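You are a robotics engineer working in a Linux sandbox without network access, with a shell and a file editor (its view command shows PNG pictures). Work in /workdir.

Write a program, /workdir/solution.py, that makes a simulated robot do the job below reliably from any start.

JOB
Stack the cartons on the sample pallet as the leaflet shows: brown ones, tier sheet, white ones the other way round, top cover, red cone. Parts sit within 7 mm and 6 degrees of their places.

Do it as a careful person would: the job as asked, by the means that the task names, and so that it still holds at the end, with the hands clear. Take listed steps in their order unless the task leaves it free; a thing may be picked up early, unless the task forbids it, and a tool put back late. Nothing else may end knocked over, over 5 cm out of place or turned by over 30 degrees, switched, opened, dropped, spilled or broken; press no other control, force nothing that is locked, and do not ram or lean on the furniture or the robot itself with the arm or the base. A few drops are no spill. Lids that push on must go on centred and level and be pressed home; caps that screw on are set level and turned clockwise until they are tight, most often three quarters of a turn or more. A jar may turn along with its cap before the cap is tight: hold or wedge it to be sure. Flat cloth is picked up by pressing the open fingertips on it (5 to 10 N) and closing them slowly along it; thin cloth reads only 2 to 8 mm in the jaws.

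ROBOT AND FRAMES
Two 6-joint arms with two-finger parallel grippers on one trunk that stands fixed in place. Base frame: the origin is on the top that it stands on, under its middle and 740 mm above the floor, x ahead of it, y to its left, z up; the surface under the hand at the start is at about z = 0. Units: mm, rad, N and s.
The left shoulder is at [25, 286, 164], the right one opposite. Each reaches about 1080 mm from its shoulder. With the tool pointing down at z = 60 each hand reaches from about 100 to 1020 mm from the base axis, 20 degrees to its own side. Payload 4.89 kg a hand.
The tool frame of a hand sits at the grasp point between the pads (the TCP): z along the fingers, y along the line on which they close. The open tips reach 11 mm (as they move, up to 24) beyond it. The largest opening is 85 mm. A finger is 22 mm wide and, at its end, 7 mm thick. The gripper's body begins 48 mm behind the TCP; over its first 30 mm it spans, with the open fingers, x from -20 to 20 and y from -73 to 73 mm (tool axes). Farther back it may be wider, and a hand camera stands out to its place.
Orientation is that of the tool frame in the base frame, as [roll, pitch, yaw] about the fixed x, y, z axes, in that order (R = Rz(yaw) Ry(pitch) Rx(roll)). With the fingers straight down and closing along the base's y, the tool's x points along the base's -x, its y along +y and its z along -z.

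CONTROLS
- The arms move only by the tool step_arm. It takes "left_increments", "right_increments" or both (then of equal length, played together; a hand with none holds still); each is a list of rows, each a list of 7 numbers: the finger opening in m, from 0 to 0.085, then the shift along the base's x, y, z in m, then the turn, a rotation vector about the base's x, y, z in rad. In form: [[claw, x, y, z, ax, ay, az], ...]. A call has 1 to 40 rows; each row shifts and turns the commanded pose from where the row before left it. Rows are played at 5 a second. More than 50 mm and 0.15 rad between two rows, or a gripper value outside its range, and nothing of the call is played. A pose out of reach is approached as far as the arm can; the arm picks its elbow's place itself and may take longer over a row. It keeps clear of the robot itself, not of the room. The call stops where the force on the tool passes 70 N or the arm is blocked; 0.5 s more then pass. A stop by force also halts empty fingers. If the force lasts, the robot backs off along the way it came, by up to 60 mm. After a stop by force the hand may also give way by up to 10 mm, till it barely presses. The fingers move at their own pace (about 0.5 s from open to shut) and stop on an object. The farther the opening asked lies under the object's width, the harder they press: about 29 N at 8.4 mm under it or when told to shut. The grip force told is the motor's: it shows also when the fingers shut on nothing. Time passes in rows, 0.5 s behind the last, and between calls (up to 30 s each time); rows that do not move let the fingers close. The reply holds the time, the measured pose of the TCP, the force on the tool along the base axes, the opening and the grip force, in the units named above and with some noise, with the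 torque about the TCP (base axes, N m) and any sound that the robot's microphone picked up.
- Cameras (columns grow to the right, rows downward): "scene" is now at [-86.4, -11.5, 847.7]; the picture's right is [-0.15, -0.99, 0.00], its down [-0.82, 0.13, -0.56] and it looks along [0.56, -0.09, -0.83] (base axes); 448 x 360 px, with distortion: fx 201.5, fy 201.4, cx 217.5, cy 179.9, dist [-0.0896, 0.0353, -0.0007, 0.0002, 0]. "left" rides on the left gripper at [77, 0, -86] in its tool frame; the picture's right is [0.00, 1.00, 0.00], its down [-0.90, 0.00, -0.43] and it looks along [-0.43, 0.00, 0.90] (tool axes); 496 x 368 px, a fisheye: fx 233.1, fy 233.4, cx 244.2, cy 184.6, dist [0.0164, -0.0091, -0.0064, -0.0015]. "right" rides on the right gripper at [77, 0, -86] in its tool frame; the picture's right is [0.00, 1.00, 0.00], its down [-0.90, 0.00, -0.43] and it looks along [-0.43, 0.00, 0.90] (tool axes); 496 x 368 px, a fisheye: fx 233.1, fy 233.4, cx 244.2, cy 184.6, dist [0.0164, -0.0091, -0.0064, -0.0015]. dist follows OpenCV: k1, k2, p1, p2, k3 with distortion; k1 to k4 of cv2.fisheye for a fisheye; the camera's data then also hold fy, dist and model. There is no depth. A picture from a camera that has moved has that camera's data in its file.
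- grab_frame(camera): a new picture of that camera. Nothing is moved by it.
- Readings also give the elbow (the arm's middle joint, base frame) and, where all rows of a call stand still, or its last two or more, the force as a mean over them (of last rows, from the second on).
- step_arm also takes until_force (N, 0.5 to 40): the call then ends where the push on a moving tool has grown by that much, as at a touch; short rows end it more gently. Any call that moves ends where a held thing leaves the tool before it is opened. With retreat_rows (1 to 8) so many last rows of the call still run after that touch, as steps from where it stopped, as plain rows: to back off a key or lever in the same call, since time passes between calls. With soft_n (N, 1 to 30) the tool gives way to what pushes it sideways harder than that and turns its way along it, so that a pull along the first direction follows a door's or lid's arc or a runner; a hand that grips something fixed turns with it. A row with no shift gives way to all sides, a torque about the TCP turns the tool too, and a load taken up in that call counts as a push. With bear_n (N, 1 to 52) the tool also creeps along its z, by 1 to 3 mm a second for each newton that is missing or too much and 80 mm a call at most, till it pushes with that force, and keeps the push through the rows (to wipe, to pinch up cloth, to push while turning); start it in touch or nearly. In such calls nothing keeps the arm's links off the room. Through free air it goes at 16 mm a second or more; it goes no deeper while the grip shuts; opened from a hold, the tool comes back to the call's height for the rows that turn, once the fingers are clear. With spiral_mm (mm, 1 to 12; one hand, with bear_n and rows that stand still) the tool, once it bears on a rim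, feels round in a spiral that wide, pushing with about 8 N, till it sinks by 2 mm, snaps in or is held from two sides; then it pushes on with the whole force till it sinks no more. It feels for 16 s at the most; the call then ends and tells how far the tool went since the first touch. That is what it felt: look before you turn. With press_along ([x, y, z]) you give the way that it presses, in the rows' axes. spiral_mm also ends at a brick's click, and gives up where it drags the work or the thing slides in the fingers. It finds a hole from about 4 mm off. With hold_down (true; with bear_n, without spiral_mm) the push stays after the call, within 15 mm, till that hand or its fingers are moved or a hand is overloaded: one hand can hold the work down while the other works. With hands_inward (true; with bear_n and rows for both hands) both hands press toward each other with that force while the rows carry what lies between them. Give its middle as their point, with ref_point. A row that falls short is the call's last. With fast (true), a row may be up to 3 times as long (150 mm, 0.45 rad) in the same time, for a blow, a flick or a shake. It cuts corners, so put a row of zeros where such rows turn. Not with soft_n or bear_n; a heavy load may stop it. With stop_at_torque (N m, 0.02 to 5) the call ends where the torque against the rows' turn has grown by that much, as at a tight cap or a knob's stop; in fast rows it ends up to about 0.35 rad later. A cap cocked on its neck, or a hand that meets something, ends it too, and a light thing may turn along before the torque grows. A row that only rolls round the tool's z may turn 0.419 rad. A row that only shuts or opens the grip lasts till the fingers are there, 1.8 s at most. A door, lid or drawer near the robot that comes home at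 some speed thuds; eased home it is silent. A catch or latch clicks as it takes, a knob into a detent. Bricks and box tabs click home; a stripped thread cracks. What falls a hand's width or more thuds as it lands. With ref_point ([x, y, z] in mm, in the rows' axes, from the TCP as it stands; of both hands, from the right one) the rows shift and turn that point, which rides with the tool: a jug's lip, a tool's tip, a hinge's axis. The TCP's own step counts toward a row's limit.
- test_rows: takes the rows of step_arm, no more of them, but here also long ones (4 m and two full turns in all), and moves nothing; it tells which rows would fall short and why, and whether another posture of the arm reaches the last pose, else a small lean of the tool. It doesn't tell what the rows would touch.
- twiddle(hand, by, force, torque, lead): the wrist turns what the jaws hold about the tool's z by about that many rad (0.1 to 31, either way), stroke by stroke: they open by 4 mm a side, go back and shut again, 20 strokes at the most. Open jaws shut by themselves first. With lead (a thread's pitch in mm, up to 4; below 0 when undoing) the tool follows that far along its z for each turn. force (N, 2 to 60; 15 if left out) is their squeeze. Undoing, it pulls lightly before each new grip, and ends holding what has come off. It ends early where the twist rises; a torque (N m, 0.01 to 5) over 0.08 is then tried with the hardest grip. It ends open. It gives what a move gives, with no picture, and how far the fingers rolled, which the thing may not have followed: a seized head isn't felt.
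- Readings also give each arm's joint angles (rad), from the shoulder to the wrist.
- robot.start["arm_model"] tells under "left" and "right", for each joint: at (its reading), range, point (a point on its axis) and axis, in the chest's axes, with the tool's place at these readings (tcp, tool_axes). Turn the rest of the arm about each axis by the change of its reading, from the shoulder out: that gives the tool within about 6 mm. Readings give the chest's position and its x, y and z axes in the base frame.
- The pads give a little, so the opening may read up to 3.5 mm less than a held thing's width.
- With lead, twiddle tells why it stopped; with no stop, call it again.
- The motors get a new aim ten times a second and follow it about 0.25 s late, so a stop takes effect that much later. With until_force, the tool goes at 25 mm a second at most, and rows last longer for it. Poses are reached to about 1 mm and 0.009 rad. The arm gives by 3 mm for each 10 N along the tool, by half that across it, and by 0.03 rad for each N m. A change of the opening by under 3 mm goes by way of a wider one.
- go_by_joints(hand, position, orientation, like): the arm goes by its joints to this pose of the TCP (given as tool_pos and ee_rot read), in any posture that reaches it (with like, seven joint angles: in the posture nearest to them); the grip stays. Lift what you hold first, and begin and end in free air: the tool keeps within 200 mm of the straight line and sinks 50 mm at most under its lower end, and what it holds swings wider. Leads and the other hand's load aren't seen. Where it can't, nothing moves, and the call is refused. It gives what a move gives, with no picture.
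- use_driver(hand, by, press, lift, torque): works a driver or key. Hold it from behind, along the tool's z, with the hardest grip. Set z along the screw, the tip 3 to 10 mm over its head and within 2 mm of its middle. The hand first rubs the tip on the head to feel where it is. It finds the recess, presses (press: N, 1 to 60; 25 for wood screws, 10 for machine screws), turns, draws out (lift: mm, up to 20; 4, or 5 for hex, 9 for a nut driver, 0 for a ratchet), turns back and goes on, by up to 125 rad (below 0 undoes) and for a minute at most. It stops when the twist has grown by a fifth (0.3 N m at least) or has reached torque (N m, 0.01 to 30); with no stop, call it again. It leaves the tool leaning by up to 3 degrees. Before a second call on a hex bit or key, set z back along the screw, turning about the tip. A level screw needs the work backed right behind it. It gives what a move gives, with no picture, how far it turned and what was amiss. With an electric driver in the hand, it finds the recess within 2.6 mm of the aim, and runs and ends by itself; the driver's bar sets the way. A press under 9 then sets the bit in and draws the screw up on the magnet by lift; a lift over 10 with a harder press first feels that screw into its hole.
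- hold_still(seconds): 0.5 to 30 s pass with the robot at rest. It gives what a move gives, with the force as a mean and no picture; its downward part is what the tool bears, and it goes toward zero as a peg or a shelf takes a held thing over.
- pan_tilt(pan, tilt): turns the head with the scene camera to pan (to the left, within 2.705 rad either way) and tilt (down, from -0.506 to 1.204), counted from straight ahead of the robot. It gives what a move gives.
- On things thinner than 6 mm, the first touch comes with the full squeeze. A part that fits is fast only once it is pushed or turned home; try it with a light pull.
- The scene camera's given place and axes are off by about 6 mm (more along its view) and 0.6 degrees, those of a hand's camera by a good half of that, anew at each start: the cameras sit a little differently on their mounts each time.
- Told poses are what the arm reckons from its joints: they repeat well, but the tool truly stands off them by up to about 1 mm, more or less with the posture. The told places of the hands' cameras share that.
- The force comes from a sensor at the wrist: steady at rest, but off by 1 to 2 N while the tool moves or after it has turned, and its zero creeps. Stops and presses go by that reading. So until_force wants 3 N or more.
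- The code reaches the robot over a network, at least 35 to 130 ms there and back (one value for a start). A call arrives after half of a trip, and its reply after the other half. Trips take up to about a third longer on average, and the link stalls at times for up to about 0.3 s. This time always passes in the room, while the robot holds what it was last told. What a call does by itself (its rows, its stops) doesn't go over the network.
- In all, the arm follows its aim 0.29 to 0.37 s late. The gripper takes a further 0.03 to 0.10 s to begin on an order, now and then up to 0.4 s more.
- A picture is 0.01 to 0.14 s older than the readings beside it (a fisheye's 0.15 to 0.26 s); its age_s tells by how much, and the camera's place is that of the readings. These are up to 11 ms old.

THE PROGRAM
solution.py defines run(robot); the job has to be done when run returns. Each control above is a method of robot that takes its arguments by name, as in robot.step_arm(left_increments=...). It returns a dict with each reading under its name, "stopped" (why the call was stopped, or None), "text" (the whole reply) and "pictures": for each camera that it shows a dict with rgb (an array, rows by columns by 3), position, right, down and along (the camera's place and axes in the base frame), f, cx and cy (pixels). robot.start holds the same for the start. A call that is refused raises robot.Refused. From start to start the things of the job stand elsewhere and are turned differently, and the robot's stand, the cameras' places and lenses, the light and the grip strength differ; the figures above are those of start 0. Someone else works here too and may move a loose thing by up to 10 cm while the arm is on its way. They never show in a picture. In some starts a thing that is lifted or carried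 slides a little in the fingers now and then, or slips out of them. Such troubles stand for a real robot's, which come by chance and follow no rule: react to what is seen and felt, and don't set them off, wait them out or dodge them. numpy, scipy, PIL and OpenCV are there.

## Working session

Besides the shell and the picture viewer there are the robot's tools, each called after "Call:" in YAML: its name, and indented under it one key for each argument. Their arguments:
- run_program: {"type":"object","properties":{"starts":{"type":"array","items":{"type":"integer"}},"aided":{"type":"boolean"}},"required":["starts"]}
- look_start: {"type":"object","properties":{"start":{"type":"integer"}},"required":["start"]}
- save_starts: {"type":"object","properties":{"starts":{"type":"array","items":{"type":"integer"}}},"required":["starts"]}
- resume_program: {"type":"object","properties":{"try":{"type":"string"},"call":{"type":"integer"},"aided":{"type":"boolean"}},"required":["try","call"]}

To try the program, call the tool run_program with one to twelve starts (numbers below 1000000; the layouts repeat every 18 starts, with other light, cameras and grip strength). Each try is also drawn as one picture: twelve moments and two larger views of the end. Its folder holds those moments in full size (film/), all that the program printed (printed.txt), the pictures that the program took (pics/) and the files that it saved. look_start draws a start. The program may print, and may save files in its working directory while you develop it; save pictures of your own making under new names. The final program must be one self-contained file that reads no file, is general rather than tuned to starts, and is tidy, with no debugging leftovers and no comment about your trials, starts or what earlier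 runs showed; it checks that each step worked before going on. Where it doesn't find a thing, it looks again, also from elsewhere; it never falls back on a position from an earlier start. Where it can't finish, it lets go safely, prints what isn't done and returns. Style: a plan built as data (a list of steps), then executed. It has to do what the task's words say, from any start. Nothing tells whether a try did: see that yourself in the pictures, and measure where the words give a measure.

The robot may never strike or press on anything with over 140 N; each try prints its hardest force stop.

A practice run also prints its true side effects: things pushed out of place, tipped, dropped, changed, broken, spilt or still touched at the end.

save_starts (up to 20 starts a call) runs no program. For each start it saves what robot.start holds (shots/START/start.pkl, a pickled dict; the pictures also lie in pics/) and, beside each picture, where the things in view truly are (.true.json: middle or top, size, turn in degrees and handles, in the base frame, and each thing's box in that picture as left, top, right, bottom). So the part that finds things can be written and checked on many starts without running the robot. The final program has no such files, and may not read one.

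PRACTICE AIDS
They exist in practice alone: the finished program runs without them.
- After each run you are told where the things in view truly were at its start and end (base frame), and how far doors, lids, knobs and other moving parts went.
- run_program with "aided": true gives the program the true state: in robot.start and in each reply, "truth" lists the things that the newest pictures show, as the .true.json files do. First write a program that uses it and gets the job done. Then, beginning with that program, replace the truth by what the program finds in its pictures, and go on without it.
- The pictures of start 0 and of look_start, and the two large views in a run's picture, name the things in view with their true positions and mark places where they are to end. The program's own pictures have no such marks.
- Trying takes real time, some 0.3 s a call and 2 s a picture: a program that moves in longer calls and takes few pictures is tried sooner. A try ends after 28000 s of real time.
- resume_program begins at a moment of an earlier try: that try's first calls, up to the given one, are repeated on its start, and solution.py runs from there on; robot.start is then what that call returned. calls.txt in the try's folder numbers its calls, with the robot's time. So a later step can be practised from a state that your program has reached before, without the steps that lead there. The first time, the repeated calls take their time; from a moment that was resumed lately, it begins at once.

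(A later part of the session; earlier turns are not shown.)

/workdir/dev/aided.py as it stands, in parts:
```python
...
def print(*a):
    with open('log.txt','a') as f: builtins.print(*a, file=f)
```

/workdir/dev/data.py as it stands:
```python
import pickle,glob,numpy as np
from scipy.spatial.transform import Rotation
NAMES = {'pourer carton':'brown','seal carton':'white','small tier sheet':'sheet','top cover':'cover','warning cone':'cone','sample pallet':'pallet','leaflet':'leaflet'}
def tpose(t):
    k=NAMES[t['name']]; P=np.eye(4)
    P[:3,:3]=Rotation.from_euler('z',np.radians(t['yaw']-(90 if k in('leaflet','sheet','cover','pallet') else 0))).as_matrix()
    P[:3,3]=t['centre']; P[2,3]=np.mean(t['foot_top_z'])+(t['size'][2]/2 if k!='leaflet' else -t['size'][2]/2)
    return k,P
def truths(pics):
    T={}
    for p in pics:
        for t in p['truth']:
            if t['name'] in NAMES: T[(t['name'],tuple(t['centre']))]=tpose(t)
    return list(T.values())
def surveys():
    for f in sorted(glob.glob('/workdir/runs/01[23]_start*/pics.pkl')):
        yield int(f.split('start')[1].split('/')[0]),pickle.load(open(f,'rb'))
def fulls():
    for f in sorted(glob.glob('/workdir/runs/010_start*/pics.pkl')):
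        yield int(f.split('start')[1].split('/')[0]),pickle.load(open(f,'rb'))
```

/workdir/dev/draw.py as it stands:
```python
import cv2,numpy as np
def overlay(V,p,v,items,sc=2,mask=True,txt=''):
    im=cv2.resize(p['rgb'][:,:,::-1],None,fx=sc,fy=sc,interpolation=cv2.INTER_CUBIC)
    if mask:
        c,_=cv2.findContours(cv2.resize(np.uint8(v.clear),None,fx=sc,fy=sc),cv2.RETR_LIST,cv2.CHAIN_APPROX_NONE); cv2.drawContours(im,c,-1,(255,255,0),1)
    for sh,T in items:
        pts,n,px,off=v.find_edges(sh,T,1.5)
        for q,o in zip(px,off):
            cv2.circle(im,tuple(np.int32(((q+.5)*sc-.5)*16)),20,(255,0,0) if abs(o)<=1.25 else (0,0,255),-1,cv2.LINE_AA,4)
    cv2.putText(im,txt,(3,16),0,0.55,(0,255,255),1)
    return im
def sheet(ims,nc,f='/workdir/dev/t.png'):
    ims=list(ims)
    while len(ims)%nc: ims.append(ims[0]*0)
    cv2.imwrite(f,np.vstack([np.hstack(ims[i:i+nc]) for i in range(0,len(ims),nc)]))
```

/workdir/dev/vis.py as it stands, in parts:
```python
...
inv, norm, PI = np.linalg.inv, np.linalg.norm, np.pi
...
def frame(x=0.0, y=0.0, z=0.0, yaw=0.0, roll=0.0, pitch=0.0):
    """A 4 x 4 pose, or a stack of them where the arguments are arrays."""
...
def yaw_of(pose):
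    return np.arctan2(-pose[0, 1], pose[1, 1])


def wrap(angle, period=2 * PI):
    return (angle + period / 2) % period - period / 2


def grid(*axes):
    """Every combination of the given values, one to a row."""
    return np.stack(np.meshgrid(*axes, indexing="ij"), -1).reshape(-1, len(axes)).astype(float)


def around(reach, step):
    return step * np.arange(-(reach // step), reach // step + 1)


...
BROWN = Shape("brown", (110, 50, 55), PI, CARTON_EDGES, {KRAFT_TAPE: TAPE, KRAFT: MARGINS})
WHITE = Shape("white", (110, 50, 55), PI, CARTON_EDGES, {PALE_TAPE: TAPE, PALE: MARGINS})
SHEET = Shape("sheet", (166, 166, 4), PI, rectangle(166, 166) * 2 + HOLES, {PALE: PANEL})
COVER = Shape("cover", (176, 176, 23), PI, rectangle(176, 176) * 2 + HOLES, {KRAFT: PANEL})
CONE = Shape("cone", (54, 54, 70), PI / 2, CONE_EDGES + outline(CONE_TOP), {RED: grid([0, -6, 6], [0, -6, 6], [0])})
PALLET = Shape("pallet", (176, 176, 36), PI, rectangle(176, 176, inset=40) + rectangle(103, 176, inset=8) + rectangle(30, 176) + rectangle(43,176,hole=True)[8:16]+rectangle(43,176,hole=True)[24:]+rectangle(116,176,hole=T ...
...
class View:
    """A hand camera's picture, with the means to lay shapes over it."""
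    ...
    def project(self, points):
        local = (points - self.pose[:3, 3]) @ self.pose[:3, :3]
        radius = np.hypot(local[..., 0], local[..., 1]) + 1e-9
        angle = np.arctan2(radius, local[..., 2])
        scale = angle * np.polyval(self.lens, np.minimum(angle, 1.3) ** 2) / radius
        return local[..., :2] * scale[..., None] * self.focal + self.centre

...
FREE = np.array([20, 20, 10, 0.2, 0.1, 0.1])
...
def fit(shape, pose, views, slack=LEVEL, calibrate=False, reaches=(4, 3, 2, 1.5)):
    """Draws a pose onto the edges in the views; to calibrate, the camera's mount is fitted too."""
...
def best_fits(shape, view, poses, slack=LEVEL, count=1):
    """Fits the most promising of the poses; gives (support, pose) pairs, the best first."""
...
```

```bash
cd /workdir && cat > dev/t4.py <<'E'
import sys,time,itertools,collections; sys.path.insert(0,'dev')
from vis import *
import vis as V
from data import *
from draw import *
np.set_printoptions(linewidth=200,precision=1,suppress=True)
SH={s.name:s for s in (BROWN,WHITE,SHEET,COVER,CONE,PALLET)}
M=pickle.load(open('dev/mounts.pkl','rb')); rng=np.random.default_rng(0)
E=collections.defaultdict(list); ims=[]
for n,P in fulls():
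  for i,p in enumerate(P):
    tag=p['tag'].split()
    if len(tag)<2 or tag[0]=='lost': continue
    sh=SH[tag[1]]; v=View(p,p['hand'],p['opening'],M[n,p['cam']])
    ref=(P[i-1] if tag[0]=='after' else p)['hand'][:3,3]
    c=[t for t in p['truth'] if NAMES.get(t['name'])==tag[1]]
    if not c: continue
    t=min(c,key=lambda t:norm((np.array(t['centre'])-ref)*[1,1,.3])); T=tpose(t)[1]
    g=T@frame(*rng.uniform(-8,8,2),rng.uniform(-2,2),rng.uniform(-.1,.1))
    poses=g@frame(*grid(around(15,3),around(15,3),[0],around(0.2,0.05)).T)
    F=best_fits(sh,v,poses,FREE,count=2)
    if not F: print('none',n,i,tag); continue
    s,pose=F[0][:2]; L=fit(sh,frame(*pose[:2,3],T[2,3],yaw_of(pose)),[v])
    e=np.r_[(pose-T)[:3,3],np.degrees(wrap(yaw_of(pose)-yaw_of(T))),np.degrees(np.arccos(pose[2,2]))-t['tilt'],norm((L-T)[:2,3]),s*100]
    E[p['tag']].append(e)
    if np.abs(e[:3]).max()>3.5 or np.abs(e[3:5]).max()>3 or s<0.75 or (n==0 and tag[1]=='cone'): print(n,i,tag,e,t['tilt']); ims.append(overlay(V,p,v,[(sh,pose)],2,txt=f'{n} {i}')[:650,250:750])
for k in sorted(E): e=np.array(E[k]); print(k,len(e),'mean',e.mean(0),'max',np.abs(e).max(0)[:-1],e[:,-1].min().round())
sheet(ims[:8],4)
E
python dev/t4.py
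```

```text
0 12 ['after', 'brown'] [-2.4  1.1  3.3  0.6  4.3  2.5 95.3] 0
0 15 ['lift', 'brown'] [-10.5  -0.3  -4.4   1.  -14.8  11.4  67.8] 16
0 16 ['over', 'brown'] [ 4.2  2.1  4.1  6.4  0.1  6.6 42.1] 15
0 26 ['lift', 'brown'] [-2.6 -7.  -1.1 -0.   1.4  7.3 79.5] 0
0 32 ['over', 'brown'] [-0.3 -7.2 -1.4  0.1  2.1  7.1 82.9] 0
0 33 ['after', 'brown'] [  0.2  -4.    2.   -0.1   2.4   3.8 100. ] 0
0 37 ['over', 'sheet'] [ 0.3  2.   0.5  0.3  2.1  1.7 72.9] 0
0 51 ['over', 'white'] [ 0.7  2.  -2.5 -0.   0.3  4.3 72.4] 4
0 57 ['lift', 'white'] [-8.4  0.2 -1.9 -0.4  1.2  8.7 62.5] 0
0 58 ['over', 'white'] [-7.7  1.1 -2.1 -0.3  0.9  8.2 69.2] 0
0 62 ['lift', 'white'] [ 3.5  2.8 -2.6 -0.1  0.4  1.2 72.4] 0
0 63 ['over', 'white'] [ 0.8 -1.2 -2.3 -0.  -0.4  1.6 72.4] 3
0 67 ['lift', 'cover'] [-0.4  0.8 -0.   0.   1.1  1.3 56. ] 0
0 68 ['over', 'cover'] [ 0.4  2.5 -0.3 -0.1  1.3  0.8 70.3] 0
0 70 ['hover', 'cone'] [ 0.9 -0.1 -0.7 -0.9  0.4  0.7 74.2] 0
0 71 ['near', 'cone'] [ 1.7 -1.4 -2.9  0.8  1.9  0.7 67.2] 0
0 72 ['lift', 'cone'] [-0.6  3.8  4.2 -1.5  1.6  0.8 74.7] 1
0 73 ['over', 'cone'] [-1.4  1.3  1.8  0.6  0.8  0.6 75. ] 0
0 74 ['after', 'cone'] [-0.2  0.1 -0.7  1.6  0.3  0.5 63.3] 0
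11 12 ['after', 'brown'] [-3.1  0.1  2.4  1.2  4.2  0.6 95.3] 0
11 27 ['over', 'brown'] [-8.2 -0.9  1.9 -0.7 -1.5  8.2 53.8] 3
11 32 ['over', 'brown'] [-0.1 -5.1  1.6  0.1 -2.4  4.3 76.8] 3
11 36 ['lift', 'sheet'] [ 0.7 -2.3  0.3 -0.   2.   0.7 66.4] 0
11 37 ['over', 'sheet'] [-3.9 -2.3  1.5 -0.7  1.7  6.1 40.4] 0
11 55 ['lift', 'white'] [-5.1 -0.2 -1.4  0.3  1.2  5.3 75.5] 0
11 61 ['over', 'white'] [ 0.3  5.8 -2.3  1.1  6.2  5.7 77.2] 0
11 65 ['lift', 'cover'] [ 1.9 -2.2 -1.2  0.2  1.4  1.6 66.4] 0
11 66 ['over', 'cover'] [ 0.6 -2.3 -0.3  0.2  1.6  0.7 69. ] 0
11 68 ['hover', 'cone'] [-0.1  0.  -0.3  1.5  0.4  0.3 68.8] 0
11 69 ['near', 'cone'] [ 0.2  0.1 -0.5  0.5  0.5  0.2 66.4] 0
11 70 ['lift', 'cone'] [ 0.1 -3.6  1.3  0.1  2.5  3.6 69.5] 0
11 72 ['hover', 'cone'] [ 0.4  1.  -1.2 -0.5  1.4  0.2 66.4] 0
11 73 ['near', 'cone'] [-0.2 -0.   0.3  0.2  0.5  0.1 69.5] 0
11 74 ['lift', 'cone'] [ 2.5  0.1  2.3  2.4  1.3  0.5 67. ] 0
11 75 ['over', 'cone'] [-2.4 -0.7  3.   0.3  4.5  0.9 64.4] 0
11 76 ['after', 'cone'] [-0.6 -0.9  1.5  1.2  0.3  0.9 65.6] 0
13 10 ['lift', 'brown'] [ 1.9 -0.   2.1 -1.2  2.3  0.7 71.9] 0
13 12 ['after', 'brown'] [-2.2  0.2  3.4  1.   4.   1.1 92.2] 0
13 15 ['lift', 'brown'] [ 2.1  6.8 -1.1  0.4  2.8  7.8 59.9] 1
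13 16 ['over', 'brown'] [ 0.4 12.4 -0.5  0.2  2.1 11.8 57.9] 1
13 26 ['lift', 'brown'] [-0.7 -8.9 -1.  -0.3  1.6  8.9 62.8] 0
13 32 ['over', 'brown'] [ 0.  -8.6 -0.5  0.2  2.8  9.  58.1] 1
13 36 ['lift', 'sheet'] [ 0.2 -2.9 -1.2 -0.1  1.1  2.4 65.1] 0
13 37 ['over', 'sheet'] [ 0.3  3.1  0.5  0.4  2.   1.1 67.7] 0
13 47 ['over', 'white'] [ 0.2  5.  -2.4 -0.4  0.4  1.1 70.7] 0
13 53 ['lift', 'white'] [-3.5  1.5 -2.4 -0.1  0.   4.7 84.6] 1
13 63 ['lift', 'cover'] [ 1.9  0.4  0.5  0.1 -0.5  2.  54.7] 1
13 64 ['over', 'cover'] [ 0.7  1.4 -0.2 -0.1  0.9  1.1 61.2] 0
13 67 ['near', 'cone'] [ 0.5  0.1 -0.7  0.1  0.3  0.2 62.5] 0
13 69 ['over', 'cone'] [-0.5  0.4  1.9  1.   3.8  0.7 76.2] 0
13 70 ['after', 'cone'] [ 1.  -0.2 -0.8  1.2  0.2  0.7 67.2] 0
3 11 ['over', 'brown'] [-7.5  0.4 -0.4  0.6  5.9  7.3 78.9] 0
3 12 ['after', 'brown'] [-2.4  1.8  5.2  1.   5.4  2.7 93.8] 0
3 18 ['over', 'brown'] [ 1.6  6.4 -0.1 -0.   1.8  7.8 64.3] 5
3 19 ['after', 'brown'] [ 0.5  3.9  1.1 -0.4  3.3  0.8 95.7] 0
3 28 ['lift', 'brown'] [-6.7  7.5 -0.7 -0.1  1.4  9.9 46.6] 0
3 29 ['over', 'brown'] [-23.5   0.3   0.1  -0.3   4.   23.5  29.8] 0
3 33 ['lift', 'brown'] [ 5.5 10.9  0.   0.4 10.7 12.4 74.4] 0
3 34 ['over', 'brown'] [-0.1 -9.4 -0.1  0.5  4.5  8.6 50. ] 0
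3 38 ['lift', 'sheet'] [-0.2 -2.2  0.  -0.1  2.   0.7 67.7] 0
3 39 ['over', 'sheet'] [-0.2 -2.2  0.4 -0.5  1.6  0.6 67.7] 0
3 54 ['over', 'white'] [ 0.2  3.4 -1.7 -0.4 -0.3  0.9 72.4] 1
3 61 ['over', 'white'] [-12.7   0.6  -1.6   0.4   2.1  12.9  78. ] 0
3 75 ['lift', 'cover'] [ 3.3 -0.5  0.1  0.1  1.7  1.  66.4] 0
3 76 ['over', 'cover'] [ 1.4 -2.7 -0.3 -0.2  1.7  1.5 66.4] 0
3 78 ['hover', 'cone'] [ 0.6 -0.3  0.6  1.   0.4  0.9 71.9] 0
3 79 ['near', 'cone'] [ 1.4 -0.2 -0.2  1.   0.5  1.2 63.3] 0
3 80 ['lift', 'cone'] [-1.6 -1.7  6.1  4.   3.9  2.5 67.3] 1
3 81 ['over', 'cone'] [-1.2  0.   3.9  3.3  4.3  1.1 72. ] 0
3 82 ['after', 'cone'] [ 2.4 -0.2 -4.4  2.9  0.9  0.8 64.8] 0
after brown 16 mean [-0.5  0.1  0.8  0.3  2.   1.2 97.4] max [3.1 4.  5.2 1.2 5.4 3.8] 92.0
after cone 4 mean [ 0.6 -0.3 -1.1  1.7  0.4  0.7 65.2] max [2.4 0.9 4.4 2.9 0.9 0.9] 63.0
after cover 4 mean [ 0.4 -0.1  0.3  0.1  0.3  0.8 88. ] max [0.9 0.9 0.5 0.3 0.3 1. ] 87.0
after sheet 4 mean [ 0.4  0.1  0.5 -0.   0.3  0.7 89.6] max [1.  0.6 1.  0.2 0.3 1. ] 87.0
after white 16 mean [ 0.4  0.  -0.7 -0.   0.6  0.6 99.8] max [1.4 1.  1.7 0.5 2.5 1.1] 97.0
hover brown 17 mean [ 0.2  0.1 -0.1 -0.   0.6  0.7 98.7] max [1.9 1.1 1.1 0.5 2.1 1.3] 89.0
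hover cone 5 mean [ 0.3  0.2 -0.3  0.4  0.6  0.5 71.4] max [0.9 1.  1.2 1.5 1.4 0.9] 66.0
hover cover 4 mean [ 0.7  0.   0.6 -0.1  0.3  1.  90.9] max [1.5 0.9 0.9 0.2 0.3 1.5] 88.0
hover sheet 4 mean [ 0.3  0.3  0.5  0.   0.2  0.6 88.5] max [0.8 0.5 0.7 0.1 0.3 1.2] 88.0
hover white 20 mean [ 0.3 -0.  -0.1 -0.1  0.6  0.7 99.6] max [1.5 1.4 1.3 0.5 1.6 1.6] 95.0
lift brown 16 mean [-0.8  0.8 -0.9  0.1  1.1  4.6 79.8] max [10.5 10.9  4.4  1.2 14.8 12.4] 47.0
lift cone 5 mean [ 0.  -0.2  3.   1.   1.8  1.7 72. ] max [2.5 3.8 6.1 4.  3.9 3.6] 67.0
lift cover 4 mean [ 1.7 -0.4 -0.1  0.1  0.9  1.5 60.9] max [3.3 2.2 1.2 0.2 1.7 2. ] 55.0
lift sheet 4 mean [ 0.2 -1.3 -0.  -0.1  1.6  1.4 69. ] max [0.7 2.9 1.2 0.2 2.  2.4] 65.0
lift white 19 mean [-0.8  0.1 -1.3  0.   1.3  2.2 89.6] max [8.4 3.  2.6 0.5 2.9 8.7] 62.0
near brown 17 mean [ 0.   0.2  0.2 -0.   1.1  1.3 97.8] max [3.3 3.1 1.5 0.8 3.  3.9] 89.0
near cone 5 mean [ 0.7 -0.3 -0.8  0.5  0.7  0.5 65.8] max [1.7 1.4 2.9 1.  1.9 1.2] 62.0
near cover 4 mean [ 0.9 -0.2  0.3 -0.   0.1  1.1 84.2] max [1.5 0.7 0.6 0.2 0.4 1.6] 76.0
near sheet 4 mean [ 0.3  0.3  0.6  0.   0.3  0.6 83.2] max [1.  0.5 0.8 0.1 0.4 1.1] 78.0
near white 20 mean [ 0.3 -0.  -0.3 -0.1  0.4  1.  98.7] max [1.3 1.8 1.2 0.5 1.3 2.1] 86.0
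over brown 16 mean [-2.5 -0.6  0.1  0.5  1.9  6.6 70.7] max [23.5 12.4  4.1  6.4  5.9 23.5] 30.0
over cone 4 mean [-1.4  0.3  2.7  1.3  3.3  0.8 71.9] max [2.4 1.3 3.9 3.3 4.5 1.1] 64.0
over cover 4 mean [ 0.8 -0.2 -0.3 -0.   1.4  1.  66.7] max [1.4 2.7 0.3 0.2 1.7 1.5] 61.0
over sheet 4 mean [-0.9  0.2  0.7 -0.1  1.8  2.4 62.2] max [3.9 3.1 1.5 0.7 2.1 6.1] 40.0
over white 18 mean [-0.5  1.4 -1.7  0.1  1.1  2.9 85.8] max [12.7  5.8  2.6  1.3  6.2 12.9] 69.0
```

View /workdir/dev/t.png

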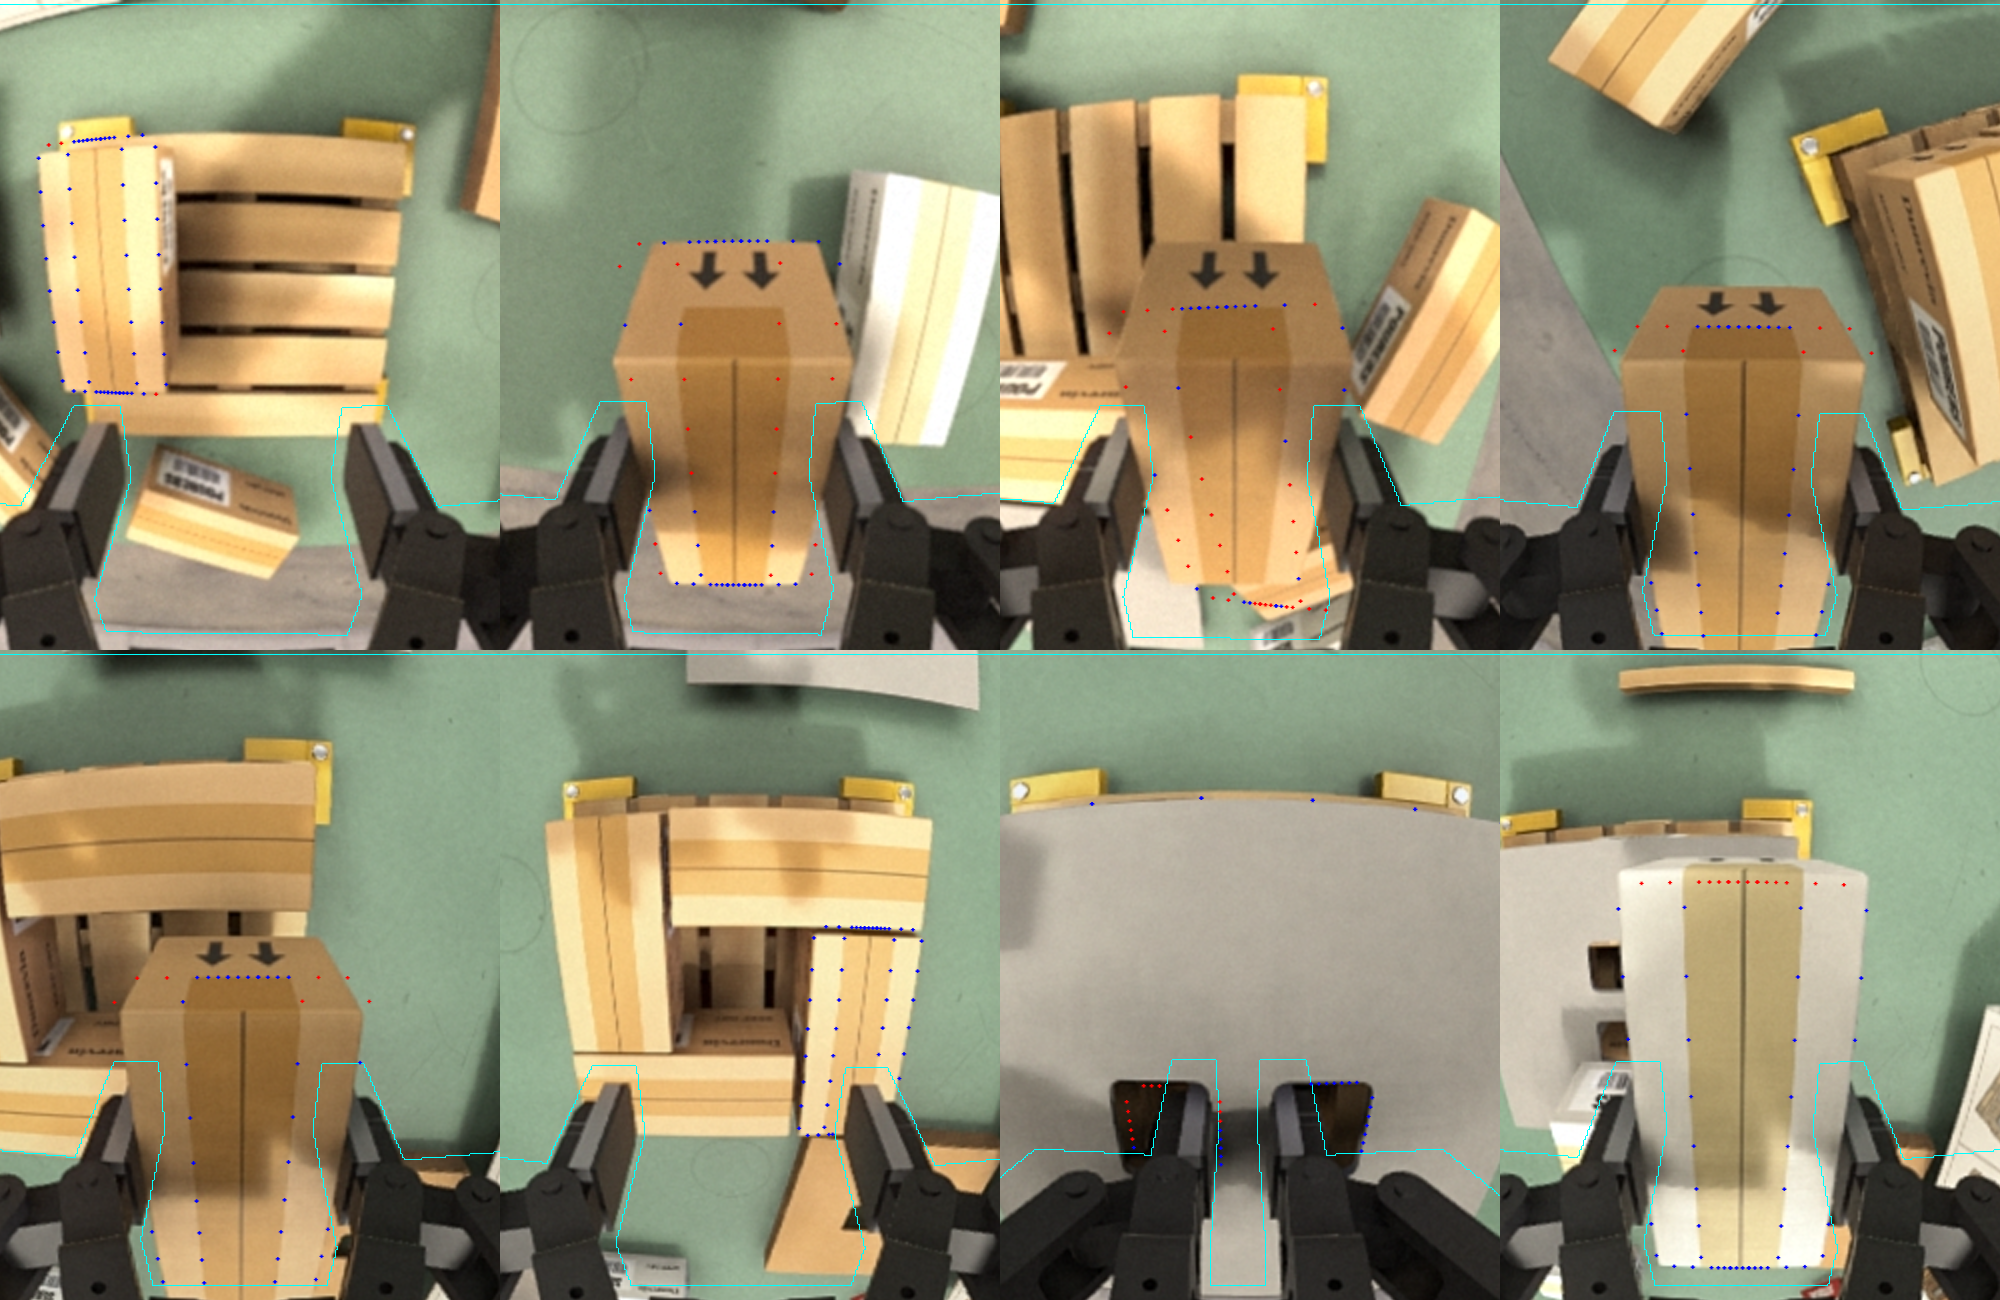

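```bash
cd /workdir && cat > dev/t5.py <<'E'
import sys,time,itertools,collections; sys.path.insert(0,'dev')
from vis import *
from data import *
from draw import *
M=pickle.load(open('dev/mounts.pkl','rb')); D=dict(fulls())
SH={s.name:s for s in (BROWN,WHITE,SHEET,COVER,CONE,PALLET)}
def rect(n,i,k,o,u,w,ru,rw,refit=True):
    p=D[n][i]; v=View(p,p['hand'],p['opening'],M[n,p['cam']])
    t=min([t for t in p['truth'] if NAMES.get(t['name'])==k],key=lambda t:norm((np.array(t['centre'])-p['hand'][:3,3])))
    T=tpose(t)[1]; T=frame(*T[:3,3],yaw_of(p['hand'])+wrap(yaw_of(T)-yaw_of(p['hand']),SH[k].symmetry))
    if refit: T=fit(SH[k],T,[v])
    U,W=np.meshgrid(np.arange(*ru,1/6),np.arange(*rw,1/6)); X=np.array(o)+U[...,None]*u+W[...,None]*w
    im=cv2.remap(p['rgb'],np.float32(v.project(X@T[:3,:3].T+T[:3,3])),None,cv2.INTER_CUBIC)[:,:,::-1].copy()
    for a in range(ru[0],ru[1],5):
        for b in range(rw[0],rw[1],5): cv2.circle(im,((a-ru[0])*6,(b-rw[0])*6),2 if a%10==0 and b%10==0 else 1,(255,0,0) if a and b else (0,255,255),-1)
    return im
X,Y,Z=np.eye(3)
sheet([rect(0,26,'brown',[-55,0,0],Y,-Z,(-40,40),(-10,70),False),rect(0,26,'brown',[0,0,0],Y,X,(-40,40),(-70,10),False),rect(13,34,'sheet',[0,0,0],Y,X,(-40,40),(-40,40)),rect(13,65,'cover',[0,0,0],Y,X,(-40,40),(-40,40)),
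 rect(13,67,'cone',[0,0,0],Y,X,(-40,40),(-50,30)),rect(13,67,'cone',[0,0,-70],Y,X,(-40,40),(-40,40)),rect(13,69,'cone',[-11,0,0],Y,-Z-16/70*X,(-40,40),(-5,75),False),rect(13,69,'cone',[0,0,0],Y,X,(-40,40),(-50,30),False)],4)
E
python dev/t5.py
```

```text
(no output)
```

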